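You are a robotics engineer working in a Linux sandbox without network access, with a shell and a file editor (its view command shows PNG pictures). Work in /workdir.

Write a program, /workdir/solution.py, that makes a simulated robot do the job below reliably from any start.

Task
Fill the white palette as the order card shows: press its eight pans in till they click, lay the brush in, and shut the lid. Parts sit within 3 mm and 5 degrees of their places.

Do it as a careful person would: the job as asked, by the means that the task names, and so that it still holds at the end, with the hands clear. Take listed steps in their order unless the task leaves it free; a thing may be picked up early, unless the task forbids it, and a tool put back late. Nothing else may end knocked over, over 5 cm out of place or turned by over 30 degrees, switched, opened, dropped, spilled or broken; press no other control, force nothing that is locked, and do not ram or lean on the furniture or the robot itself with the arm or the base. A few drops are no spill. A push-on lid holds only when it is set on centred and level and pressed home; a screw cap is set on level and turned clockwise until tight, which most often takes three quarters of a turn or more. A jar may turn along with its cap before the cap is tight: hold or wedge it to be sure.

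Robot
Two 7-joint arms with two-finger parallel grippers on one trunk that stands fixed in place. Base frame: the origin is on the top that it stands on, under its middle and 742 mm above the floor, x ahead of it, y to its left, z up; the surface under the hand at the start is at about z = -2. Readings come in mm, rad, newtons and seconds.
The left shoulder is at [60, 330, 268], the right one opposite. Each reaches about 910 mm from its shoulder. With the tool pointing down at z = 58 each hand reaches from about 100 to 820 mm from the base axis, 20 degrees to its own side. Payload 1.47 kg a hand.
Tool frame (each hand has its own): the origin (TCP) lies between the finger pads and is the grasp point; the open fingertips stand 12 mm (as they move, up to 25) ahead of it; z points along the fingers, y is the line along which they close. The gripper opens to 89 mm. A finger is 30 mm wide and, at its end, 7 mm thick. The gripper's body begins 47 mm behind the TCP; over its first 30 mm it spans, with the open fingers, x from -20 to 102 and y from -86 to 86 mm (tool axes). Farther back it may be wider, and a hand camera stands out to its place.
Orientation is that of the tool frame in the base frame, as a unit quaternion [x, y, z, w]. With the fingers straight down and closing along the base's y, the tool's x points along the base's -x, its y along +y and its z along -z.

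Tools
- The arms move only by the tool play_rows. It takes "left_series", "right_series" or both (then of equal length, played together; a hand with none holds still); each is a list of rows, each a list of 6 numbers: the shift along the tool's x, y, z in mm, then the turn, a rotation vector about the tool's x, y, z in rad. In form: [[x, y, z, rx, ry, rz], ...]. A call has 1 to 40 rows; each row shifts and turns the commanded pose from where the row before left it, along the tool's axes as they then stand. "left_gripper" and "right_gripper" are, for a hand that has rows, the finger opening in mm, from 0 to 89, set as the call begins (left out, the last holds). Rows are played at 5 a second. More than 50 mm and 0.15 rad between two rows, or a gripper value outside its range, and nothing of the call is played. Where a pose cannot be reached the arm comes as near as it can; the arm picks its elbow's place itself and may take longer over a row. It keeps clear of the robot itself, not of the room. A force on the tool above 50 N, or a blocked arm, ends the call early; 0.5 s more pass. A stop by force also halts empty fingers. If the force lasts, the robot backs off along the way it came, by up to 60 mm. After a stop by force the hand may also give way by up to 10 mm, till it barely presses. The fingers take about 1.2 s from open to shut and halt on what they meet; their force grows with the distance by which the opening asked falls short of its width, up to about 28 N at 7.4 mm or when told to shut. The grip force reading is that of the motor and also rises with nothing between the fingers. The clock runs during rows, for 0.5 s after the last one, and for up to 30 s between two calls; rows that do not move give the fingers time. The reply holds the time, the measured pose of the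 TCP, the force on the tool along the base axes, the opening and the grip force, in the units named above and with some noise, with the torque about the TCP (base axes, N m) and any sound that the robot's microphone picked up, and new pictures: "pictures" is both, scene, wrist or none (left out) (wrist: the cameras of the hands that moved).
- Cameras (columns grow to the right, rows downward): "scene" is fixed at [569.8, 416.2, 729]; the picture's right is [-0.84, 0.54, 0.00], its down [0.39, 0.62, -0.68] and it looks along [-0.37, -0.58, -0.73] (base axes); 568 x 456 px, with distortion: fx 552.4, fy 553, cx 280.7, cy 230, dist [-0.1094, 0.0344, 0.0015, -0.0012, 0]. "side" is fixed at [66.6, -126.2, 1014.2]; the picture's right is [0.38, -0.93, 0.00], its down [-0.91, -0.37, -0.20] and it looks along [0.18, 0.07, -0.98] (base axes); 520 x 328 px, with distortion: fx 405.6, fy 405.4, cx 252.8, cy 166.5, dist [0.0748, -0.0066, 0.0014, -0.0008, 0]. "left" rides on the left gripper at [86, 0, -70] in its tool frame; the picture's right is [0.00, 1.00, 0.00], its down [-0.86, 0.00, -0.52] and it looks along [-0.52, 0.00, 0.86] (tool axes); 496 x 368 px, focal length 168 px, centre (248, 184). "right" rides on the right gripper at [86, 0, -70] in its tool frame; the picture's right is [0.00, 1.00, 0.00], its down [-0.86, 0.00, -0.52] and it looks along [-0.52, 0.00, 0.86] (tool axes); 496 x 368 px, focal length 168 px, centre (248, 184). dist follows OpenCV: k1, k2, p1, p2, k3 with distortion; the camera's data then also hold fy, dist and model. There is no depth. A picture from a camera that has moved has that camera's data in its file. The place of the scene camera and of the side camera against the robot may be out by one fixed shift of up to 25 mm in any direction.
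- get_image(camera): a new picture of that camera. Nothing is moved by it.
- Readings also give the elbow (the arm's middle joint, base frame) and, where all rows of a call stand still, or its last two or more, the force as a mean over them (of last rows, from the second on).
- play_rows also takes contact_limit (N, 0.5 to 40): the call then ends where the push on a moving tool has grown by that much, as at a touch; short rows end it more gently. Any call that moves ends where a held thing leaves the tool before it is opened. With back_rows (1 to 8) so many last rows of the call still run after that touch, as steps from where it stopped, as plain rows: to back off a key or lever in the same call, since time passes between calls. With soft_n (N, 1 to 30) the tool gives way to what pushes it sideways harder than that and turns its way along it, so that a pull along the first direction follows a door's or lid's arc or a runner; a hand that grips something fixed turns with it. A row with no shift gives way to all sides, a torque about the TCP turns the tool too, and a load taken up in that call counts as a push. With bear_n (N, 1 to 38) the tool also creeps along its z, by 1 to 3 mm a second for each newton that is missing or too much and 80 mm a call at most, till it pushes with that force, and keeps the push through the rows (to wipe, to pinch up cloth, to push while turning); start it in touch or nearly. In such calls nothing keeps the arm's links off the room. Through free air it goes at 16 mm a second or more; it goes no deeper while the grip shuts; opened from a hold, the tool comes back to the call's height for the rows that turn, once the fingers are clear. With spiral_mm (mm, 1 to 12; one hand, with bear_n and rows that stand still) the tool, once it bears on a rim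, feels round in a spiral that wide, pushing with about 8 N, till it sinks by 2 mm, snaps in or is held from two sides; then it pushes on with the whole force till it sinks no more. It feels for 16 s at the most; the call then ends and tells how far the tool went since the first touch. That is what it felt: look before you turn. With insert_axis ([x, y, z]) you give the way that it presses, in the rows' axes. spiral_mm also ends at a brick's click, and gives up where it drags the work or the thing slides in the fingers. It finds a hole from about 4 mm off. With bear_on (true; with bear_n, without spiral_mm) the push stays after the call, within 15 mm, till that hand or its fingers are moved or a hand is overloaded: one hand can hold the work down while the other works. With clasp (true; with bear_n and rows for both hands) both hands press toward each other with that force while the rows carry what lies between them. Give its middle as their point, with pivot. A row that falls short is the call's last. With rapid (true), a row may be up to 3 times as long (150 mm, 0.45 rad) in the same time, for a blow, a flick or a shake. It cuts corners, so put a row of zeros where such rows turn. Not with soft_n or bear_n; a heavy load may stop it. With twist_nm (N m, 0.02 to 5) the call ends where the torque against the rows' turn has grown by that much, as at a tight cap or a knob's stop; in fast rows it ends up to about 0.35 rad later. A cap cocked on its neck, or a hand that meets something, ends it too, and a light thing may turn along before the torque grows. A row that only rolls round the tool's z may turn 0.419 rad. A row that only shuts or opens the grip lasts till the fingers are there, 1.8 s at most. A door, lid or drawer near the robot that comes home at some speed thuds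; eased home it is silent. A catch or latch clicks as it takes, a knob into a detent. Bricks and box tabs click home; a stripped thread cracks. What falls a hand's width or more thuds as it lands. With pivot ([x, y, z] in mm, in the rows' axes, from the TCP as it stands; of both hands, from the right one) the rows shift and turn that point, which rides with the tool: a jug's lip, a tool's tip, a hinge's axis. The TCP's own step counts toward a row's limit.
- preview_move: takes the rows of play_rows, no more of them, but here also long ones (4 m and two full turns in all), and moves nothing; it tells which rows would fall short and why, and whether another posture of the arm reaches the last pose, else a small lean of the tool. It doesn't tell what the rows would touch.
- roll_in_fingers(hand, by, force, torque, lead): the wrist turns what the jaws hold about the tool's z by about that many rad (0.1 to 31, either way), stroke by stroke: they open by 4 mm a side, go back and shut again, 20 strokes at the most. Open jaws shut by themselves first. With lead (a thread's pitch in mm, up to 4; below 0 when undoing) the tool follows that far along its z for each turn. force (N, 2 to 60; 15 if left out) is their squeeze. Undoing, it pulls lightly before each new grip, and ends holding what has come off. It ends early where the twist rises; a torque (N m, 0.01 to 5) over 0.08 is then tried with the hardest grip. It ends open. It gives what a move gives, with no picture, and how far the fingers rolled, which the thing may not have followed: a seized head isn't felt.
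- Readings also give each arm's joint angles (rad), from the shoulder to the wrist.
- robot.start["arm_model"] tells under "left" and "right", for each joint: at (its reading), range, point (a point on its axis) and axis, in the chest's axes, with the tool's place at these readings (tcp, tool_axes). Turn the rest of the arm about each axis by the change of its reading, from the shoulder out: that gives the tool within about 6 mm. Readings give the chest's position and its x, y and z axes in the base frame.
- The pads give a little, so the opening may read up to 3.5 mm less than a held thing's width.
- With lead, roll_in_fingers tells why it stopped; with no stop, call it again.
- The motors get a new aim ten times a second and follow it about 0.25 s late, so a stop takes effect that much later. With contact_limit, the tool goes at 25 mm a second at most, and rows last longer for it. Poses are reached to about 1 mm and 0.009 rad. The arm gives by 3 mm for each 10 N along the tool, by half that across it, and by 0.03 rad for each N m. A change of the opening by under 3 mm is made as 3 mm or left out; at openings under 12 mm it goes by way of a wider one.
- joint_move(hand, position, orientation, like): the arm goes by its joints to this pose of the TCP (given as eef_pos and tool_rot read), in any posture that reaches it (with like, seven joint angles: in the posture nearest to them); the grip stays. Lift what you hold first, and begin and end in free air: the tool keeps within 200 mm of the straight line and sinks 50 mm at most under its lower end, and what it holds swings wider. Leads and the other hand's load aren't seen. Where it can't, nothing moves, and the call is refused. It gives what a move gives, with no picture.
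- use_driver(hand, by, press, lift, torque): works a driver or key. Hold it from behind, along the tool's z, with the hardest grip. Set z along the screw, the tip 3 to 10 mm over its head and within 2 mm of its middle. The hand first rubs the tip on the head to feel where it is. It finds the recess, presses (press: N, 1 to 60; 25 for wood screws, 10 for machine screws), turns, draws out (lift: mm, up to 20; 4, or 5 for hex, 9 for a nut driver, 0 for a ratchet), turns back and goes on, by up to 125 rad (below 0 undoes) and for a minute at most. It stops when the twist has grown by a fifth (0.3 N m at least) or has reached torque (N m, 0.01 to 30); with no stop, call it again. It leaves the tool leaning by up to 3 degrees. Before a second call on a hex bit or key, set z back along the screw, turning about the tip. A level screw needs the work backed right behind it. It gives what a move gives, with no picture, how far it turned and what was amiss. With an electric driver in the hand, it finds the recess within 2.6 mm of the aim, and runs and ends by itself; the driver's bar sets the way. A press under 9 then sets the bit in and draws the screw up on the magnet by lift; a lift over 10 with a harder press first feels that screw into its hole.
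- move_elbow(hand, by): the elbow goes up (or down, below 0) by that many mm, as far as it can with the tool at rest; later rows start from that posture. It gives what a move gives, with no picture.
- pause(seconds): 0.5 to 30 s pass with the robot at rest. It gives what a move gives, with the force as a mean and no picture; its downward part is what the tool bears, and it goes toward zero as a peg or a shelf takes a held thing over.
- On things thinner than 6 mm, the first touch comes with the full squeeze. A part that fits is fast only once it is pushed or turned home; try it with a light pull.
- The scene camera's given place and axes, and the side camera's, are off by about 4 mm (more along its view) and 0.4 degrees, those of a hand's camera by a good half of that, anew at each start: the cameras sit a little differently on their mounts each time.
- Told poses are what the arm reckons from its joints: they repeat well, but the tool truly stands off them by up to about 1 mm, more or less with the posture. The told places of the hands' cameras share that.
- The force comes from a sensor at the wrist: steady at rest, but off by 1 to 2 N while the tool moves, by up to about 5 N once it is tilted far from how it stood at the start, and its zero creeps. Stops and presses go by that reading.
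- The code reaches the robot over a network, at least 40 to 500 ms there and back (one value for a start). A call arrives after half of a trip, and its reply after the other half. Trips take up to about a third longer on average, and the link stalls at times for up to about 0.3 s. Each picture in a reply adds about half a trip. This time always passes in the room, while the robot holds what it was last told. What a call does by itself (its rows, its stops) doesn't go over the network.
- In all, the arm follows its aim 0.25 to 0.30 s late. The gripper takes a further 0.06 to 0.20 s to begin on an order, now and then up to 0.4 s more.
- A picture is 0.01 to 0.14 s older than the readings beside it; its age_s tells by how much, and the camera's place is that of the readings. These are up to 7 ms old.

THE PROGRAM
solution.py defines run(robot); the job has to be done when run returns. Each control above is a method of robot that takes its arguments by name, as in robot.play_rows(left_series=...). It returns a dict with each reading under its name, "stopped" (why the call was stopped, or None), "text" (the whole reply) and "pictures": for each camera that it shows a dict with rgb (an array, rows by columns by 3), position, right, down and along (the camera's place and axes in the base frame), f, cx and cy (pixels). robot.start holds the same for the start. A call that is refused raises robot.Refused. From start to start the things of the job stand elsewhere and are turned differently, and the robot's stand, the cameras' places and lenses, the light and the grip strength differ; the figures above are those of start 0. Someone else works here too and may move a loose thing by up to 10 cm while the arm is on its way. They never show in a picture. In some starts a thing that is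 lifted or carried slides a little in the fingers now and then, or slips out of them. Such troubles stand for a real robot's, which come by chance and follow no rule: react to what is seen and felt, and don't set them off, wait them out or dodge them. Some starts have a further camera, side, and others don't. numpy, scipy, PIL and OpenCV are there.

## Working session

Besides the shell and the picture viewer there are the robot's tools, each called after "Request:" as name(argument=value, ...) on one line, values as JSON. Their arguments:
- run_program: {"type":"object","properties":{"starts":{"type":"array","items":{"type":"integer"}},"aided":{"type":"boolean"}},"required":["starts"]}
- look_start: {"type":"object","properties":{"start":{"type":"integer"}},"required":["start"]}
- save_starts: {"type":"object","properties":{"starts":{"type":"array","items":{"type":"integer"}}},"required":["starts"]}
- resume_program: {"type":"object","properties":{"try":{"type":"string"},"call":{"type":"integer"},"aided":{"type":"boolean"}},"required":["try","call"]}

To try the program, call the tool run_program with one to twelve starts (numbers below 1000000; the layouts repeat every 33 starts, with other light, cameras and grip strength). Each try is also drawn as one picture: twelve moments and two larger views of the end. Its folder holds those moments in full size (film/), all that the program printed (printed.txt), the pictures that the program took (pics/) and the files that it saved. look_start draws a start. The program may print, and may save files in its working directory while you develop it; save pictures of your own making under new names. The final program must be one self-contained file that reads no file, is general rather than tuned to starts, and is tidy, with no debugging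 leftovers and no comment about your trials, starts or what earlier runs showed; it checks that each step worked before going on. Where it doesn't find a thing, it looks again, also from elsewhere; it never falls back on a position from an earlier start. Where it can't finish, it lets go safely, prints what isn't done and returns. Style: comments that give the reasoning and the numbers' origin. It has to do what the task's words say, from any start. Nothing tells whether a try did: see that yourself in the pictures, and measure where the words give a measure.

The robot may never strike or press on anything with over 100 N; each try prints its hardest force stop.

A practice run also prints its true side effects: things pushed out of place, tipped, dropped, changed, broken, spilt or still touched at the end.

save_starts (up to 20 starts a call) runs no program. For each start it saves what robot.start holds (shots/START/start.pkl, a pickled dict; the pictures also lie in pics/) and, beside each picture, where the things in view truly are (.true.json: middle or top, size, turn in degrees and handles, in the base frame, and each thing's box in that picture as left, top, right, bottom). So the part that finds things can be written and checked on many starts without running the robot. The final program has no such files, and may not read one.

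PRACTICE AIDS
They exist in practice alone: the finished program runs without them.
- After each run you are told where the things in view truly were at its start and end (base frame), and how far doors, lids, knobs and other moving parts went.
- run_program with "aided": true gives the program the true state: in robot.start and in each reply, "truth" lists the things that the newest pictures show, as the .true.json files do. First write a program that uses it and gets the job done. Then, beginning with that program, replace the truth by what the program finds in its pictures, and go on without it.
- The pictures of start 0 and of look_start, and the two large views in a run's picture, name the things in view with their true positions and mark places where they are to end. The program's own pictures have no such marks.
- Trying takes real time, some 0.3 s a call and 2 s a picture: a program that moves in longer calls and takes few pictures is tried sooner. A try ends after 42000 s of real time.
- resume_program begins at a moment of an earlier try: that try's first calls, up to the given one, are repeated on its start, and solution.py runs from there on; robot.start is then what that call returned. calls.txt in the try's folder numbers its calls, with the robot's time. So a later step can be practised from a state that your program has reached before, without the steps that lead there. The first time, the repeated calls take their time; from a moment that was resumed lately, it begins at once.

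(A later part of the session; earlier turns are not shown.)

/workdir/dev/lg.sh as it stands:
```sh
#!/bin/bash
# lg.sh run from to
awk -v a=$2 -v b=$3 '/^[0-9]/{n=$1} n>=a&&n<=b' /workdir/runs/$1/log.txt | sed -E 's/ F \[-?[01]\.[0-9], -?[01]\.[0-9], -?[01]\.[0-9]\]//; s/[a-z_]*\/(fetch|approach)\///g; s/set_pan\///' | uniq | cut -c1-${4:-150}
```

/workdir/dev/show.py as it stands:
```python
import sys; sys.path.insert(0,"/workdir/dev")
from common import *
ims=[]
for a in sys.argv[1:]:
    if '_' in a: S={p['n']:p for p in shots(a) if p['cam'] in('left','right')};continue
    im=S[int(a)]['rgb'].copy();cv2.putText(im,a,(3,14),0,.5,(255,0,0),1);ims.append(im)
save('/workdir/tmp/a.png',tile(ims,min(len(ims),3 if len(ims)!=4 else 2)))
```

Request:
run_program(starts=[214,221,223,225,226,227])

```text
start 214: the program ran to its end; ended at 584 s after 359 calls; force stops 0; side effects: none; picture: runs/041_start214/film.png
truly, at the start (base frame, mm): refill palette middle [425.0, -105.0, 5.0], turned -85.0 degrees; double brush middle [164.0, -215.0, 5.0], turned 167.0 degrees; white eyeshadow pan middle [101.0, 26.0, 4.0], turned -153.0 degrees; pink eyeshadow pan middle [228.0, -16.0, 4.0], turned 57.0 degrees; gold eyeshadow pan middle [201.0, 269.0, 4.0], turned 21.0 degrees; orange eyeshadow pan middle [308.0, -35.0, 4.0], turned 59.0 degrees; teal eyeshadow pan middle [107.0, 182.0, 4.0], turned -81.0 degrees; brown eyeshadow pan middle [331.0, -470.0, 4.0], turned -153.0 degrees; purple eyeshadow pan middle [205.0, -284.0, 4.0], turned 3.0 degrees; black eyeshadow pan middle [260.0, 57.0, 4.0], turned -78.0 degrees; refill palette lid middle [505.0, -99.0, 41.0], turned to 125.8 degrees (shut 0.0, open 135.0); order card middle [594.0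, 28.0, 131.0], turned -74.0 degrees; green eyeshadow pan middle [329.0, -291.0, 4.0], turned -79.0 degrees; carton of empty palettes middle [480.0, 433.0, 54.0], turned -85.0 degrees; brush stand middle [322.0, -403.0, 6.0], turned 9.0 degrees; blue eyeshadow pan middle [196.0, 93.0, 4.0], turned -82.0 degrees
truly, at the end (base frame, mm): refill palette middle [420.0, -105.0, 5.0], turned -88.0 degrees; double brush middle [441.0, -105.0, 9.0], turned -88.0 degrees; white eyeshadow pan middle [394.0, -22.0, 8.0], turned -88.0 degrees; pink eyeshadow pan middle [395.0, -46.0, 8.0], turned 92.0 degrees; gold eyeshadow pan middle [396.0, -70.0, 8.0], turned -88.0 degrees; orange eyeshadow pan middle [397.0, -94.0, 8.0], turned 92.0 degrees; teal eyeshadow pan middle [398.0, -118.0, 8.0], turned -87.0 degrees; brown eyeshadow pan middle [399.0, -142.0, 8.0], turned -88.0 degrees; purple eyeshadow pan middle [400.0, -166.0, 8.0], turned -88.0 degrees; black eyeshadow pan middle [400.0, -190.0, 8.0], turned -88.0 degrees; blotter cup middle [106.0, 899.0, 44.0], turned -61.0 degrees; carton of blotters middle [413.0, 787.0, 49.0], turned -90.0 degrees
truly, parts that move: refill palette lid turns from 0 (shut) to 135 (open) degrees: 125.8 at the start, -0 to 135 on the way, -0 at the end
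The palette is filled and shut. [359];
time 584.3 cpu 29

start 221: the program ran to its end; ended at 560 s after 368 calls; force stops 0; side effects: none; picture: runs/041_start221/film.png
truly, at the start (base frame, mm): refill palette middle [375.0, 83.0, -3.0], turned -81.0 degrees; double brush middle [282.0, -63.0, 1.0], turned 88.0 degrees; white eyeshadow pan middle [138.0, -65.0, -4.0], turned 18.0 degrees; pink eyeshadow pan middle [75.0, 106.0, -4.0], turned 84.0 degrees; gold eyeshadow pan middle [171.0, 173.0, -4.0], turned -100.0 degrees; orange eyeshadow pan middle [183.0, -5.0, -4.0], turned 72.0 degrees; teal eyeshadow pan middle [224.0, 328.0, -4.0], turned 82.0 degrees; brown eyeshadow pan middle [229.0, 134.0, -4.0], turned 43.0 degrees; purple eyeshadow pan middle [140.0, -192.0, -4.0], turned -174.0 degrees; black eyeshadow pan middle [217.0, 67.0, -4.0], turned 149.0 degrees; order card middle [607.0, -24.0, 124.0], turned -92.0 degrees; refill palette lid middle [455.0, 96.0, 34.0], turned to 125.8 degrees (shut 0.0, open 135.0); green eyeshadow pan middle [288.0, -126.0, -4.0], turned -93.0 degrees; blue eyeshadow pan middle [218.0, 270.0, -4.0], turned -93.0 degrees; carton of brushes middle [521.0, -361.0, 36.0], turned -81.0 degrees; brush stand middle [245.0, -241.0, -1.0], turned -2.0 degrees
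truly, at the end (base frame, mm): refill palette middle [375.0, 85.0, -3.0], turned -81.0 degrees; double brush middle [397.0, 89.0, 1.0], turned 99.0 degrees; white eyeshadow pan middle [340.0, 164.0, 1.0], turned -81.0 degrees; pink eyeshadow pan middle [344.0, 141.0, 1.0], turned 99.0 degrees; gold eyeshadow pan middle [347.0, 117.0, 1.0], turned -81.0 degrees; orange eyeshadow pan middle [351.0, 93.0, 1.0], turned 99.0 degrees; teal eyeshadow pan middle [355.0, 70.0, 1.0], turned 99.0 degrees; brown eyeshadow pan middle [359.0, 46.0, 1.0], turned -81.0 degrees; purple eyeshadow pan middle [362.0, 22.0, 1.0], turned -81.0 degrees; black eyeshadow pan middle [366.0, -2.0, 1.0], turned 99.0 degrees; blotter cup middle [287.0, 1078.0, 36.0], turned -72.0 degrees
truly, parts that move: refill palette lid turns from 0 (shut) to 135 (open) degrees: 125.8 at the start, -0 to 135 on the way, -0 at the end
the brown pan has slid in the fingers [64]; The palette is filled and shut. [368];
time 559.9 cpu 24

start 223: the program ran to its end; ended at 705 s after 419 calls; force stops 0; side effects: none; picture: runs/041_start223/film.png
truly, at the start (base frame, mm): refill palette middle [286.0, 170.0, 1.0], turned -177.0 degrees; double brush middle [285.0, -191.0, 1.0], turned 142.0 degrees; white eyeshadow pan middle [254.0, -3.0, 0.0], turned -51.0 degrees; pink eyeshadow pan middle [161.0, 383.0, 0.0], turned 138.0 degrees; gold eyeshadow pan middle [463.0, 297.0, 0.0], turned -14.0 degrees; orange eyeshadow pan middle [338.0, -292.0, 0.0], turned 44.0 degrees; teal eyeshadow pan middle [394.0, 483.0, 0.0], turned 112.0 degrees; brown eyeshadow pan middle [207.0, 31.0, 0.0], turned -103.0 degrees; purple eyeshadow pan middle [111.0, -37.0, 0.0], turned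 -8.0 degrees; black eyeshadow pan middle [388.0, 344.0, 0.0], turned -36.0 degrees; order card middle [548.0, -16.0, 127.0], turned -101.0 degrees; refill palette lid middle [291.0, 89.0, 37.0], turned to 125.8 degrees (shut 0.0, open 135.0); carton of empty palettes middle [669.0, 510.0, 50.0], turned -107.0 degrees; blue eyeshadow pan middle [279.0, 300.0, 0.0], turned -104.0 degrees; green eyeshadow pan middle [260.0, -105.0, 0.0], turned -101.0 degrees; brush stand middle [212.0, -207.0, 2.0], turned -13.0 degrees
truly, at the end (base frame, mm): refill palette middle [287.0, 172.0, 1.0], turned -177.0 degrees; double brush middle [288.0, 150.0, 5.0], turned -177.0 degrees; white eyeshadow pan middle [370.0, 198.0, 4.0], turned 3.0 degrees; pink eyeshadow pan middle [346.0, 197.0, 4.0], turned 3.0 degrees; gold eyeshadow pan middle [322.0, 196.0, 4.0], turned 3.0 degrees; orange eyeshadow pan middle [298.0, 195.0, 4.0], turned -177.0 degrees; teal eyeshadow pan middle [274.0, 194.0, 4.0], turned 3.0 degrees; brown eyeshadow pan middle [250.0, 192.0, 4.0], turned 3.0 degrees; purple eyeshadow pan middle [226.0, 191.0, 4.0], turned -177.0 degrees; black eyeshadow pan middle [202.0, 190.0, 4.0], turned 3.0 degrees
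truly, parts that move: refill palette lid turns from 0 (shut) to 135 (open) degrees: 125.8 at the start, -0 to 131.5 on the way, -0 at the end
the palette isn't where it was [322]; The palette is filled and shut. [419];
time 704.6 cpu 38

start 225: the program ran to its end; ended at 776 s after 474 calls; force stops 0; side effects: none; picture: runs/041_start225/film.png
truly, at the start (base frame, mm): refill palette middle [319.0, 142.0, 4.0], turned 169.0 degrees; double brush middle [360.0, -81.0, 4.0], turned -89.0 degrees; white eyeshadow pan middle [221.0, 284.0, 3.0], turned -47.0 degrees; pink eyeshadow pan middle [294.0, 468.0, 3.0], turned -121.0 degrees; gold eyeshadow pan middle [147.0, 128.0, 3.0], turned -141.0 degrees; orange eyeshadow pan middle [65.0, -100.0, 3.0], turned -175.0 degrees; teal eyeshadow pan middle [306.0, 404.0, 3.0], turned -108.0 degrees; brown eyeshadow pan middle [111.0, 63.0, 3.0], turned 152.0 degrees; purple eyeshadow pan middle [188.0, -20.0, 3.0], turned -166.0 degrees; black eyeshadow pan middle [181.0, 479.0, 3.0], turned 141.0 degrees; order card middle [623.0, 206.0, 131.0], turned -97.0 degrees; refill palette lid middle [304.0, 63.0, 41.0], turned to 125.8 degrees (shut 0.0, open 135.0); green eyeshadow pan middle [252.0, -28.0, 3.0], turned -96.0 degrees; brush stand middle [211.0, -133.0, 6.0], turned -8.0 degrees; carton of brushes middle [473.0, -283.0, 43.0], turned -87.0 degrees
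truly, at the end (base frame, mm): refill palette middle [317.0, 144.0, 4.0], turned 168.0 degrees; double brush middle [312.0, 123.0, 8.0], turned 168.0 degrees; white eyeshadow pan middle [404.0, 149.0, 7.0], turned 168.0 degrees; pink eyeshadow pan middle [380.0, 154.0, 7.0], turned 168.0 degrees; gold eyeshadow pan middle [357.0, 159.0, 7.0], turned 168.0 degrees; orange eyeshadow pan middle [333.0, 163.0, 7.0], turned 168.0 degrees; teal eyeshadow pan middle [310.0, 168.0, 7.0], turned 169.0 degrees; brown eyeshadow pan middle [286.0, 173.0, 7.0], turned 168.0 degrees; purple eyeshadow pan middle [263.0, 178.0, 7.0], turned -12.0 degrees; black eyeshadow pan middle [239.0, 183.0, 7.0], turned 168.0 degrees
truly, parts that move: refill palette lid turns from 0 (shut) to 135 (open) degrees: 125.8 at the start, -0 to 135 on the way, -0 at the end
the fingers missed the brown one [63]; the brown pan doesn't go into its well [114]; the white pan doesn't go into its well [386]; The palette is filled and shut. [474];
time 776.1 cpu 38

start 226: the program ran to its end; ended at 650 s after 395 calls; force stops 0; side effects: none; picture: runs/041_start226/film.png
truly, at the start (base frame, mm): refill palette middle [355.0, 116.0, 5.0], turned 177.0 degrees; double brush middle [226.0, -3.0, 8.0], turned 6.0 degrees; white eyeshadow pan middle [46.0, -171.0, 4.0], turned -116.0 degrees; pink eyeshadow pan middle [175.0, 175.0, 4.0], turned 43.0 degrees; gold eyeshadow pan middle [427.0, 227.0, 4.0], turned -22.0 degrees; orange eyeshadow pan middle [173.0, 58.0, 4.0], turned 79.0 degrees; teal eyeshadow pan middle [326.0, 258.0, 4.0], turned -32.0 degrees; brown eyeshadow pan middle [288.0, -304.0, 4.0], turned 82.0 degrees; purple eyeshadow pan middle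 [296.0, 6.0, 4.0], turned -146.0 degrees; black eyeshadow pan middle [188.0, 419.0, 4.0], turned -49.0 degrees; refill palette lid middle [351.0, 36.0, 42.0], turned to 125.8 degrees (shut 0.0, open 135.0); blue eyeshadow pan middle [244.0, 225.0, 4.0], turned -100.0 degrees; order card middle [618.0, 56.0, 132.0], turned -100.0 degrees; green eyeshadow pan middle [252.0, -181.0, 4.0], turned -97.0 degrees; carton of empty palettes middle [620.0, 460.0, 54.0], turned -103.0 degrees; brush stand middle [210.0, -286.0, 6.0], turned -9.0 degrees
truly, at the end (base frame, mm): refill palette middle [355.0, 117.0, 5.0], turned 177.0 degrees; double brush middle [354.0, 95.0, 9.0], turned 176.0 degrees; white eyeshadow pan middle [440.0, 135.0, 8.0], turned 177.0 degrees; pink eyeshadow pan middle [416.0, 136.0, 8.0], turned 177.0 degrees; gold eyeshadow pan middle [392.0, 138.0, 8.0], turned -3.0 degrees; orange eyeshadow pan middle [368.0, 139.0, 8.0], turned 178.0 degrees; teal eyeshadow pan middle [344.0, 140.0, 8.0], turned -3.0 degrees; brown eyeshadow pan middle [320.0, 141.0, 8.0], turned 177.0 degrees; purple eyeshadow pan middle [296.0, 142.0, 8.0], turned 177.0 degrees; black eyeshadow pan middle [272.0, 144.0, 8.0], turned -3.0 degrees
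truly, parts that move: refill palette lid turns from 0 (shut) to 135 (open) degrees: 125.8 at the start, -0 to 133.8 on the way, -0 at the end
The palette is filled and shut. [395];
time 649.6 cpu 34

start 227: the program ran to its end; ended at 734 s after 400 calls; force stops 0; side effects: none; picture: runs/041_start227/film.png
truly, at the start (base frame, mm): refill palette middle [269.0, -105.0, -2.0], turned -178.0 degrees; double brush middle [244.0, -485.0, 1.0], turned -94.0 degrees; white eyeshadow pan middle [274.0, -280.0, -3.0], turned 29.0 degrees; pink eyeshadow pan middle [118.0, -115.0, -3.0], turned -71.0 degrees; gold eyeshadow pan middle [269.0, 216.0, -3.0], turned 138.0 degrees; orange eyeshadow pan middle [49.0, -103.0, -3.0], turned -143.0 degrees; teal eyeshadow pan middle [242.0, 64.0, -3.0], turned 49.0 degrees; brown eyeshadow pan middle [262.0, -214.0, -3.0], turned 82.0 degrees; purple eyeshadow pan middle [393.0, -321.0, -3.0], turned 47.0 degrees; black eyeshadow pan middle [139.0, 88.0, -3.0], turned -58.0 degrees; order card middle [590.0, -138.0, 125.0], turned -86.0 degrees; refill palette lid middle [273.0, -186.0, 35.0], turned to 125.8 degrees (shut 0.0, open 135.0); green eyeshadow pan middle [272.0, -373.0, -3.0], turned -85.0 degrees; carton of empty palettes middle [494.0, 332.0, 47.0], turned -91.0 degrees; brush stand middle [250.0, -526.0, 0.0], turned 28.0 degrees; blue eyeshadow pan middle [177.0, 22.0, -3.0], turned -88.0 degrees
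truly, at the end (base frame, mm): refill palette middle [270.0, -106.0, -2.0], turned -178.0 degrees; double brush middle [270.0, -128.0, 2.0], turned 2.0 degrees; white eyeshadow pan middle [353.0, -80.0, 1.0], turned 2.0 degrees; pink eyeshadow pan middle [329.0, -81.0, 1.0], turned 2.0 degrees; gold eyeshadow pan middle [305.0, -82.0, 1.0], turned -178.0 degrees; orange eyeshadow pan middle [281.0, -83.0, 1.0], turned 2.0 degrees; teal eyeshadow pan middle [257.0, -83.0, 1.0], turned 2.0 degrees; brown eyeshadow pan middle [233.0, -84.0, 1.0], turned -178.0 degrees; purple eyeshadow pan middle [209.0, -85.0, 1.0], turned -178.0 degrees; black eyeshadow pan middle [185.0, -86.0, 1.0], turned 2.0 degrees; blotter cup middle [168.0, 833.0, 37.0], turned -67.0 degrees; brush stand middle [250.0, -526.0, 0.0], turned 28.0 degrees
truly, parts that move: refill palette lid turns from 0 (shut) to 135 (open) degrees: 125.8 at the start, -0 to 129.2 on the way, -0 at the end
The palette is filled and shut. [400];
time 734.1 cpu 35
```

```bash
cd /workdir && dev/lg.sh 041_start225 80 116 120 | grep -v 'swing [lr] \|feel_into_well [lr]' | sed 's/fill.insert.//; s/feel_into_well.touch//'; echo; dev/lg.sh 041_start225 352 387 120 | grep -v 'swing [lr] \|feel_into_well [lr]'| sed 's/fill.insert.//; s/feel_into_well.touch//' | head -14; grep -h '# feel' runs/041_start225/log.txt | cut -c1-80; dev/lg.sh 041_start223 320 324 120;  python dev/show.py 041_start225 82 86 354 358 041_start223 322
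```

```text
82 fill/hover get_image l
   # palette [320.33 142.07  -2.31] -191.69 moved [-0.31 -0.17 -0.97] err None
   # held brown shift 0.35 [297. 170.  48.]
83 140.6 descend l [300.9, 164.9, 74.9] w 34.0
84 143.1 descend/touch l [291.2, 167.0, 41.9] w 34.0
85 144.8 descend/touch l [291.4, 166.9, 37.0] w 34.0 TOUCH
86 get_image l
   # palette [320.36 142.05  -1.91] -191.76 moved [-0.04  0.02  0.4 ] err None
   # held brown shift 1.80 [287. 168.  11.]
88 148.4  l [293.6, 170.5, 36.6] w 34.0 TOUCH
90 150.9  l [295.1, 170.1, 38.6] w 34.0 TOUCH
92 153.5  l [294.6, 171.0, 38.7] w 34.0 TOUCH
94 156.2  l [294.0, 170.7, 38.4] w 34.0 TOUCH
96 158.9  l [294.6, 170.1, 38.6] w 34.0 TOUCH
98 161.6  l [292.6, 170.2, 38.6] w 34.0 TOUCH
100 164.1  l [292.7, 170.9, 38.7] w 34.0 TOUCH
102 166.5  l [291.4, 171.6, 38.9] w 34.0 TOUCH
104 169.0  l [293.1, 170.3, 42.1] w 34.0 TOUCH
106 171.4  l [292.9, 170.4, 41.6] w 34.0 TOUCH
108 173.8  l [290.9, 171.2, 39.2] w 34.0 TOUCH
110 176.2  l [292.6, 171.0, 40.9] w 34.0 TOUCH
112 178.8  l [293.8, 169.7, 42.1] w 34.0 TOUCH
114 181.2  l [294.1, 171.8, 42.0] w 34.0 TOUCH
   # feel brown False tries 14 at tool xyz [-0.21 -1.28 -5.01] target [294.04 170.5   36.99]
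   !! Setback: the brown pan doesn't go into its well
115 182.6 recover/back_off l [293.0, 171.8, 82.4] w 34.0
   # aside c0.30 l q2 t-0.25 s0 final open44 [392. 269.  28.] 0.4s

352 568.2 fill/pick r [219.4, 286.4, 66.2] w 34.0
354 fill/hover get_image r
   # palette [318.27 143.48  -2.97] -191.57 moved [-0.53  0.17 -1.42] err None
   # held white shift -1.35 [403. 149.  49.]
355 575.1 descend r [409.4, 144.0, 73.8] w 34.0
356 577.6 descend/touch r [409.3, 144.3, 39.1] w 34.0
357 579.4 descend/touch r [409.7, 144.4, 35.3] w 34.0 TOUCH
358 get_image r
   # palette [317.97 143.54  -2.7 ] -191.49 moved [0.3  0.01 0.27] err None
   # held white shift 0.20 [405. 145.  10.]
360 583.2  r [410.0, 147.5, 35.2] w 34.0 TOUCH
362 586.6  r [409.1, 148.5, 34.4] w 34.0 TOUCH
364 589.9  r [410.5, 147.8, 35.3] w 34.0 TOUCH
366 593.2  r [408.8, 148.2, 34.2] w 34.0 TOUCH
   # feel teal True tries 1 at tool xyz [-0.07  0.1   2.6 ] target [307.89 167.4
   # feel brown False tries 14 at tool xyz [-0.21 -1.28 -5.01] target [294.04 17
   # feel brown True tries 1 at tool xyz [-0.47  0.18  2.4 ] target [282.3  173.
   # feel purple True tries 1 at tool xyz [ 0.26 -0.09  2.3 ] target [264.07 177
   # feel black True tries 4 at tool xyz [-1.35  0.4   2.6 ] target [243.51 181.
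   # feel orange True tries 1 at tool xyz [0.43 0.25 1.8 ] target [337.22 162.43
   # feel gold True tries 1 at tool xyz [0.2  0.04 1.8 ] target [355.12 158.38  
   # feel pink True tries 1 at tool xyz [ 0.28 -0.41  1.5 ] target [384.14 152.8
   # feel white False tries 14 at tool xyz [-0.29  0.66  0.2 ] target [409.78 14
   # feel white True tries 1 at tool xyz [-0.41  0.11  2.3 ] target [407.82 147.
320 528.8 fill/insert/descend/touch l [204.5, 185.7, 37.6] w 34.0
321 530.4 fill/insert/descend/touch l [204.7, 185.5, 33.6] w 34.0 TOUCH
322 fill/insert get_image l
   # palette None
   !! Setback: the palette isn't where it was
323 532.7 recover/back_off l [204.8, 186.0, 74.0] w 34.0
   # aside c0.35 l q0 t0.25 s0 final open44 [153. -75.  24.] 0.4s
324 534.7 er/travel/<genexpr>/swing l [147.0, 118.3, 105.9] w 34.0 [ 1.19 -0.72 -0.01  3.02 -0.    0.84 -2.16]
```

View /workdir/tmp/a.png

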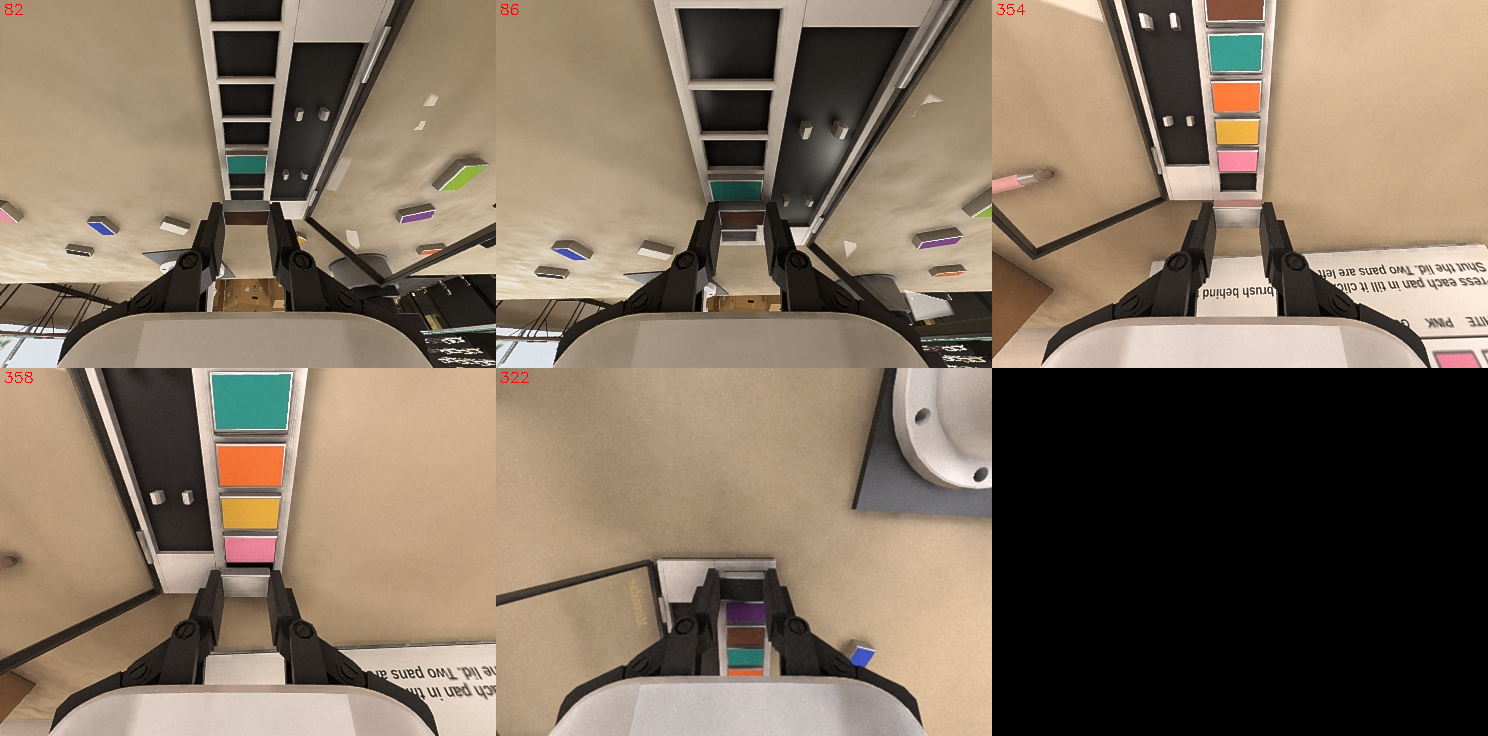

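```bash
cd /workdir && cat src/s7_job.py
```

```text
# =============================================================================================
# The job
# =============================================================================================
Held = collections.namedtuple('Held', 'hand name well grip load')  # load is its Box in the tool frame


class Job:
    def __init__(self, robot):
        self.room = Room()
        self.arms = Arms(robot, self.room)
        self.eyes = Eyes(robot, self.arms, self.room)
        self.held = None
        self.order = None
        self.clicked = set()  # the wells whose pan was heard to click
        self.upset = False  # a setback has still to be recovered from

    # ---- taking and laying down

    def carried(self):
        """The held thing in the base frame."""
        (p, R), load = self.arms.pose(self.held.hand), self.held.load
        return Box(p + R @ load.p, R @ load.R, load.size)

    def in_tool(self, hand, thing):
        p, R = self.arms.pose(hand)
        return Box((thing.p - p) @ R, R.T @ thing.R, thing.size)

    def descend(self, reach, p, R):
        """Down the planned way to a corrected pose, and on till something is felt; returns the way back."""
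        arms, hand = self.arms, reach.hand
        # The last 6 mm go straight down, so that a wrong height doesn't shift the hand. Empty fingers
        # leave a slanted way there and end a little short; a load has to land right on its spot.
        way = [p + reach.back * share for share in (1, .7, .4)]
        way.append(p + 6 * (UP if self.held else reach.back / reach.back[2]))
        ignore = ('deck', *reach.ignore, *self.room.things)
        if follow(self.room, hand, self.room.posture[hand], R, way, hand_spheres(reach.opening), ignore, -4) is None:
            raise Setback('the way down is no longer free')
        arms.move(hand, way[0], R)
        if not (arms.touch(hand, way[-1] - way[0], 5, 4) or arms.touch(hand, -17 * UP)):
            raise Setback('the hand feels no ground')
        return way[0]

    def lies_as_planned(self, name, option):
        """Take a close look at a thing before gripping it."""
        room, (_, grip, reach) = self.room, option
        planned = room.things[name]
        self.eyes.inspect(name, reach.hand)
        thing, tool = room.things[name], hand_spheres(reach.opening)
        neighbours = [box for other, box in room.things.items() if other != name]
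        return (self.eyes.trust[name] and np.linalg.norm(thing.p - planned.p) < 12
                and abs(wrap(thing.yaw - planned.yaw)) < .25
                and (box_distance(placed(tool, *grip.pose(thing)), neighbours) > tool[:, 3] - 2).all())

    def pick(self, name, well, option):
        """Take a thing: the fingertips feel for the ground beside it, rise a little and close."""
        room, arms, (_, grip, reach) = self.room, self.arms, option
        hand, thing = reach.hand, room.things[name]
        (p, R), width = grip.pose(thing), grip.width(thing)
        above = self.descend(reach, p, R)
        felt, ground = arms.pose(hand)[0][2] + low_corner(R, reach.opening)[2], thing.p[2] - thing.size[2] / 2
        if not room.over_deck(thing.p):  # there they may as well have landed in a hollow or on a pan
            if felt > ground + 4.5:  # vision tells heights to within 3 mm
                self.eyes.trust[name] = MISSING
                room.bumps += fingertips(*arms.pose(hand), reach.opening)
                raise Setback(f'the hand is stopped on its way to the {name} one')
            ground = felt
        rise = max(ground - felt, 0) + grip.tip_gap
        arms.shift(hand, (rise + low_corner(R, reach.opening)[2] - low_corner(R, width)[2]) * UP)
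        # Asking for 8 mm less than the width gives the full grip, under which the pads give a little.
        if not -4 < arms.set_opening(hand, width - 8) - width < 2.5:
            arms.set_opening(hand, reach.opening)
            self.eyes.missed(name)
            raise Setback(f'the fingers missed the {name} one')
        load = self.in_tool(hand, Box([*thing.p[:2], ground + thing.size[2] / 2], thing.R, thing.size))
        load.p[1] = 0  # the fingers centre what they grip
        if grip.rolling:
            load = Box(load.p, load.R @ turn(1, np.pi / 2), load.size[::-1])
            room.rolls[name] -= 1
        self.held = Held(hand, name, well, grip, load)
        self.eyes.take(name)
        arms.play(hand, [(point, R) for point in np.linspace(arms.aim[hand][0] + 5 * UP, above, 4)])

    def still_holds(self):
        return abs(self.arms.opening(self.held.hand) - self.held.grip.width(self.held.load)) < 4

    def forget_load(self, trust):
        """The held thing now lies under the hand."""
        thing, name = self.carried(), self.held.name
        thing.p[2] = self.room.table + thing.size[2] / 2 + DECK[2] * self.room.over_deck(thing.p)
        self.eyes.put(name, Box(thing.p, turn(2, thing.yaw), thing.size), trust)
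        self.held = None

    def release(self, play):
        if not self.still_holds():
            raise Setback('the load is gone')
        self.arms.set_opening(self.held.hand, self.held.grip.width(self.held.load) + play)
        self.forget_load(SEEN)

    def lay_aside(self):
        hand, load, reach = self.held.hand, self.held.load, plan_aside(self.room, self.held, self.carried()).reach
        if reach is None:
            raise Setback('there is no free spot on the table')
        with self.room.trying('spot', spot_name(reach.p)):
            self.arms.approach(reach, load)
            above = self.descend(reach, reach.p, reach.R)
        self.release(10)
        self.arms.move(hand, above, step=12)

    def fetch(self, name, well):
        """Get a thing into a hand in a grip in which it can go into its well."""
        room = self.room
        for _ in range(10):
            self.eyes.seek(name)
            option, angle = plan_fetch(room, name, well)
            if option.reach is None:
                self.eyes.missed(name)
                raise Setback(f'neither hand can reach the {name} one')
            if angle != room.lid_angle:
                self.swing_lid(angle)
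                continue
            with room.trying(name, option.reach.hand, *option.grip.key()):
                self.arms.approach(option.reach)
                if not self.lies_as_planned(name, option):
                    continue
                self.pick(name, well, option)
            if option.grip.final:
                return
            self.lay_aside()
        raise Setback(f'the {name} one keeps getting away')

    # ---- the palette

    def placing(self, option):
        return self.room.trying(self.held.well, self.held.hand, *option.grip.key())

    def load_outline(self):
        thing = self.carried()
        return Box(thing.p, thing.R, thing.size + 5)

    def hover(self):
        """Bring the held thing over its place and measure the palette; returns (Option, View)."""
        hand, _, well, grip, load = self.held
        for _ in range(4):
            option = cheapest(place for place in plan_places(self.room, well, [hand])
                              if (place.grip.tilt, place.grip.shift) == (grip.tilt, grip.shift))
            if option.reach is None:
                break
            with self.placing(option):
                self.arms.approach(option.reach, load)
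            if not self.still_holds():
                raise Setback('the load is gone')
            view = self.eyes.view(hand)
            if self.eyes.check_palette(view, [self.load_outline()]):
                return option, view
        raise Setback("the place can't be reached in this grip")

    def feel_into_well(self, hand, target, rival):
        """Set the held pan down round the target, a TCP at the deck's height, till it sinks in.

        The well leaves only 0.5 mm on each side, about what vision and the arm are good for.
        Each miss rules out the places round it, and the next try goes where most chance is left.
        Some chance goes to the rival, an offset from the target by an earlier measurement.
        """
        arms, axes = self.arms, self.room.palette.R[:, :2]
        offsets = patch((9, 5), spacing=.2)
        chance = sum(weight * (1 + (((offsets - middle) / [1.1, .8]) ** 2).sum(1)) ** -2.5
                     for weight, middle in ((1, 0), (.25, rival @ axes)))
        fits = (abs(offsets[:, None] - offsets) < .45).all(2)
        for _ in range(14):
            (aim, R), stands = arms.aim[hand], arms.pose(hand)[0]
            goal = aim + target + axes @ offsets[(fits @ chance).argmax()] - stands
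            # Always coming from the same side makes the joints stick in the same way.
            side = 2 * turn(2, heading(goal - SHOULDER[hand]))[:, 1]
            arms.play(hand, [(aim + 3 * UP, R), (goal + 4 * UP + side, R), (goal + 2 * UP, R)])
            arms.touch(hand, -7 * UP, step=.8)
            landed = arms.pose(hand)[0] - target
            if landed[2] < -1.3:
                return True
            chance[(abs(offsets - landed @ axes) < .45).all(1)] *= .1
        return False

    def insert(self, option, view):
        """Lower the held pan into its well and let go of it; returns the way back."""
        room, arms, (_, grip, reach) = self.room, self.arms, option
        hand, name, well = self.held[:3]
        pan = find_held_pan(view, self.carried())
        if np.linalg.norm(pan.p - self.carried().p) > 4.5:  # the fingers would land on the next pan
            raise Setback(f'the {name} pan has slid in the fingers')
        self.held = self.held._replace(load=self.in_tool(hand, pan))
        # Set down 4 mm off on purpose, the pan stands on the deck. That gives the deck's height by
        # feel, and a picture in which the pan and its well compare without parallax.
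        seat = room.seat(well, DECK[2])
        R = grip.pose(seat)[1]
        above = self.descend(reach, seat.at(0, 4, 0) - R @ self.held.load.p, R)
        view, stands = self.eyes.view(hand), arms.pose(hand)[0]
        if not self.eyes.check_palette(view, [self.load_outline()]):
            raise Setback('the palette has moved')
        seat, pan = room.seat(well, DECK[2]), self.carried()
        pan.p[2] = seat.p[2]
        seen = find_held_pan(view, pan)
        if not self.feel_into_well(hand, stands + seat.p - seen.p, seen.p - pan.p):
            raise Setback(f"the {name} pan doesn't go into its well")
        self.release(7)
        return above

    def press_pan(self, hand, well, grip):
        """Press a pan that lies in its well till it clicks; returns how high its top came to stand.

        It would slide in the grip at 20 N, which is less than its catch may need, so the shut
        fingers press it from above: in the middle, and failing that toward either end.
        """
        room, arms = self.room, self.arms
        top, R = press_pose(room, well, grip)[0] + 6 * UP, arms.aim[hand][1]
        arms.move(hand, np.r_[arms.aim[hand][0][:2], top[2]])
        arms.set_opening(hand, 0)
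        lowest = np.inf
        for v in (0, 7, -7, 0):
            arms.move(hand, top + v * room.palette.R[:, 1])
            arms.touch(hand, -12 * UP)
            lowest = arms.press(hand, 'snap', 2.) + low_corner(R, 0)[2]
            if 'snap' in arms.heard:
                break
            arms.shift(hand, 3 * UP)
        return lowest - room.table

    def set_pan(self, name, well):
        room, arms = self.room, self.arms
        self.fetch(name, well)
        option, view = self.hover()
        hand = option.reach.hand
        with self.placing(option):
            above = self.insert(option, view)
            # A pan on its catch sticks so fast that it would lift the palette: it is never pulled out.
            self.eyes.take(name)
            room.filled.add(well)
            height = self.press_pan(hand, well, option.grip)
        if 'snap' not in arms.heard and height > DECK[2] + PAN[2] - 1.8:  # on the rim, not 2.6 mm lower on the catch
            room.filled.discard(well)
            self.eyes.put(name, room.seat(well, DECK[2]), SEEN)
            raise Setback(f'the {name} pan has missed its well')
        arms.move(hand, above, step=15)

    def press_again(self, well):
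        """Press a pan that was left on its catch, with whichever hand does that best."""
        room, arms, options = self.room, self.arms, []
        for hand, quarter, tilt in itertools.product(HANDS, range(4), (0, .25, -.25)):
            # Along the pan the shut fingers are narrower than it, so its neighbours take none of the force.
            grip = Grip(quarter, tilt, 0, True)
            reach = plan_reach(room, hand, *press_pose(room, well, grip), 0, ('deck',)) if tilt or quarter % 2 else None
            if reach is not None:
                options.append(Option(reach.cost + 2 * abs(tilt) + room.doubt(well, hand, *grip.key()), grip, reach))
        _, grip, reach = cheapest(options)
        if reach is None:
            raise Setback(f'neither hand can reach the {self.order[well]} pan')
        with room.trying(well, reach.hand, *grip.key()):
            arms.approach(reach)
            if not self.eyes.check_palette(self.eyes.view(reach.hand)):
                raise Setback('the palette has moved')
            self.press_pan(reach.hand, well, grip)
            if 'snap' not in arms.heard:
                raise Setback(f"the {self.order[well]} pan doesn't click")
        arms.shift(reach.hand, reach.back, step=15)

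    def fill(self, well):
        if well not in self.room.filled:
            self.set_pan(self.order[well], well)
        if 'snap' not in self.arms.heard:
            self.press_again(well)
        self.clicked.add(well)

    def check_brush(self, hand):
        room, view = self.room, self.eyes.view(hand)
        self.eyes.check_palette(view, [room.seat(None)])
        brush, seat = self.eyes.brush_on_deck(view), room.seat(None)
        if brush is None:
            self.eyes.trust['brush'] = MISSING
            raise Setback("the brush isn't in its trough")
        room.things['brush'] = brush = measure_brush(view, brush)
        # The task allows 3 mm and 5 degrees, of which this measure may itself take up one each.
        if np.linalg.norm(seat.local(brush.p)[:2]) > 2 or abs(wrap(brush.yaw - seat.yaw, np.pi)) > np.radians(4):
            raise Setback('the brush lies askew')

    def lay_brush(self):
        self.fetch('brush', None)
        option, view = self.hover()
        hand, seat = self.held.hand, self.room.seat(None)
        R = option.grip.pose(seat)[1]
        load = self.in_tool(hand, measure_brush(view, self.carried()))
        with self.placing(option):
            above = self.descend(option.reach, seat.p - R @ load.p, R)
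            self.release(7)
            self.arms.move(hand, above, step=8)
            self.check_brush(hand)
        self.eyes.take('brush')

    def push_lid(self, reach, u, target):
        """From the point above a planned start, push the lid along its arc, for the palette slides at 1 N."""
        room, arms, hand, R = self.room, self.arms, reach.hand, reach.R
        closing = target < room.lid_angle
        if arms.touch(hand, -reach.back, 4, 4):
            raise Setback('the fingers are stopped on their way to the lid')
        angles = np.linspace(room.lid_angle, target, int(abs(target - room.lid_angle) / .06) + 2)
        arc = np.array([lid_push(room, angle, closing, u, R) for angle in angles])
        # The fingers rise three rows late, or a lid that lags behind would slip under them.
        arc[:, 2] = np.minimum(arc[:, 2], arc[np.arange(-3, len(arc) - 3).clip(0), 2])
        points = [*np.linspace(arms.aim[hand][0], arc[0], 4)[1:-1], *arc]
        self.eyes.palette_lost = True  # till the lid has been seen at its new angle
        if arms.play(hand, [(point, R) for point in points], contact_limit=9)['stopped']:
            arms.aim[hand] = arms.pose(hand)
        away = arms.aim[hand][0] + (6 if closing else -6) * room.lid(target).R[:, 2] * [1, 1, closing]
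        arms.play(hand, [(away - rise * R[:, 2], R) for rise in (0, 10, 22, 35)])
        room.lid_angle = target

    def swing_lid(self, target):
        room, eyes = self.room, self.eyes
        for leeway in (6, 10, 14, 18):  # how far off the lid may be for a plan to hold; views differ by up to 8
            plan, planned = plan_lid(room, target), room.lid()
            if plan is None:
                raise Setback('neither hand can reach the lid')
            reach, u, quarter = plan
            with room.trying('lid', reach.hand, u, quarter):
                self.arms.approach(reach)
                eyes.check_lid(reach.hand)
                drift = room.lid().at(u, -45, 0) - planned.at(u, -45, 0)
                if np.linalg.norm(drift) < leeway:
                    self.arms.move(reach.hand, reach.p + reach.back + drift)
                    self.push_lid(reach, u, target)
                    eyes.check_lid(reach.hand)
                    return
        raise Setback('the lid keeps moving')

    def shut_lid(self):
        room, arms = self.room, self.arms
        if 'click' in arms.heard:
            return
        if room.lid_angle > 1.2 and plan_lid(room, .1) is None:
            self.swing_lid(1.)
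        if room.lid_angle > .2:
            self.swing_lid(.1)
        options = []
        for hand, quarter, tilt, u in itertools.product(HANDS, range(4), (0, .3, -.3), (0, 35, -35)):
            # The catch is at the middle of the front bar.
            R, way = pointing_down(room.palette.yaw + quarter * np.pi / 2, tilt), ('catch', hand, u, quarter)
            p = room.palette.at(u, HINGE[1] - LID_LENGTH + 7, HINGE[2] + LID_THICKNESS + 3) - low_corner(R, 0)
            reach = plan_reach(room, hand, p, R, 0, ('deck', 'lid'))
            if reach is not None:
                options.append(Option(reach.cost + 2 * abs(tilt) + abs(u) / 40 + room.doubt(*way), way, reach))
        _, way, reach = cheapest(options)
        if reach is None:
            raise Setback("neither hand can reach the lid's catch")
        with room.trying(*way):
            arms.approach(reach)
            above = self.descend(reach, reach.p, reach.R)
            arms.press(reach.hand, 'click', 1.)  # in longer steps the lid would slam home once the catch gives way
            arms.move(reach.hand, above, step=15)
            if 'click' not in arms.heard:
                self.eyes.palette_lost = True
                raise Setback("the lid didn't click")

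    # ---- the whole

    def recover(self):
        """Back to empty hands that are clear of everything, and to a palette whose place is known."""
        if self.held is not None and not self.still_holds():
            self.forget_load(MISSING)
        for hand in HANDS:
            self.arms.back_off(hand)
        if self.held is not None:
            self.lay_aside()
        if self.eyes.palette_lost:
            self.eyes.seek_palette()
        self.upset = False

    def attempt(self, step, *arguments, tries=7):
        """Repeat a step till it works; False if it never does."""
        for _ in range(tries):
            try:
                if self.upset:
                    self.recover()
                step(*arguments)
                return True
            except Setback as setback:
                self.upset = True
                print(f'Setback: {setback}')
        return False

    def survey(self):
        # A repeated round looks from other places.
        shift = self.eyes.rng.uniform(-50, 50, 3) * bool(self.eyes.offset)
        self.order = self.eyes.survey(shift)

    def effort(self, well):
        name = self.order[well]
        located = self.eyes.trust[name] and name in self.room.things
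        return plan_fetch(self.room, name, well)[0].cost if located else np.inf

    def work(self):
        """Do the steps in their order; returns what isn't done."""
        if not self.attempt(self.survey):
            return ['the pans', 'the brush', 'the lid']
        for _ in range(2):  # a pan that fails gets another turn once the others are out of its way
            left = sorted(set(range(len(self.order))) - self.clicked)
            while left and (not self.upset or self.attempt(self.recover, tries=3)):
                # The row grows from one pan outward, so that each new pan has an empty well beside it.
                well = min([well for well in left if {well - 1, well + 1} & self.room.filled] or left, key=self.effort)
                left.remove(well)
                self.arms.heard = ''
                self.attempt(self.fill, well)
        missing = [f'the {name} pan' for well, name in enumerate(self.order) if well not in self.clicked]
        if missing or not self.attempt(self.lay_brush):
            return missing + ['the brush', 'the lid']
        return [] if self.attempt(self.shut_lid) else ['the lid']

    def withdraw(self):
        """Leave the hands empty and clear. What couldn't be laid aside is set down where it is."""
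        arms = self.arms
        if self.held is not None:
            self.attempt(self.recover, tries=2)
        if self.held is not None:
            with contextlib.suppress(Setback):
                arms.touch(self.held.hand, (self.room.table - self.carried().p[2]) * UP, 4, 4)
                self.release(10)
        for step, hand in itertools.product((arms.back_off, arms.park), HANDS):
            with contextlib.suppress(Setback):
                step(hand)


def run(robot):
    job = Job(robot)
    undone = job.work()
    job.withdraw()
    print('Not done: ' + ', '.join(undone) if undone else 'The palette is filled and shut.')
```

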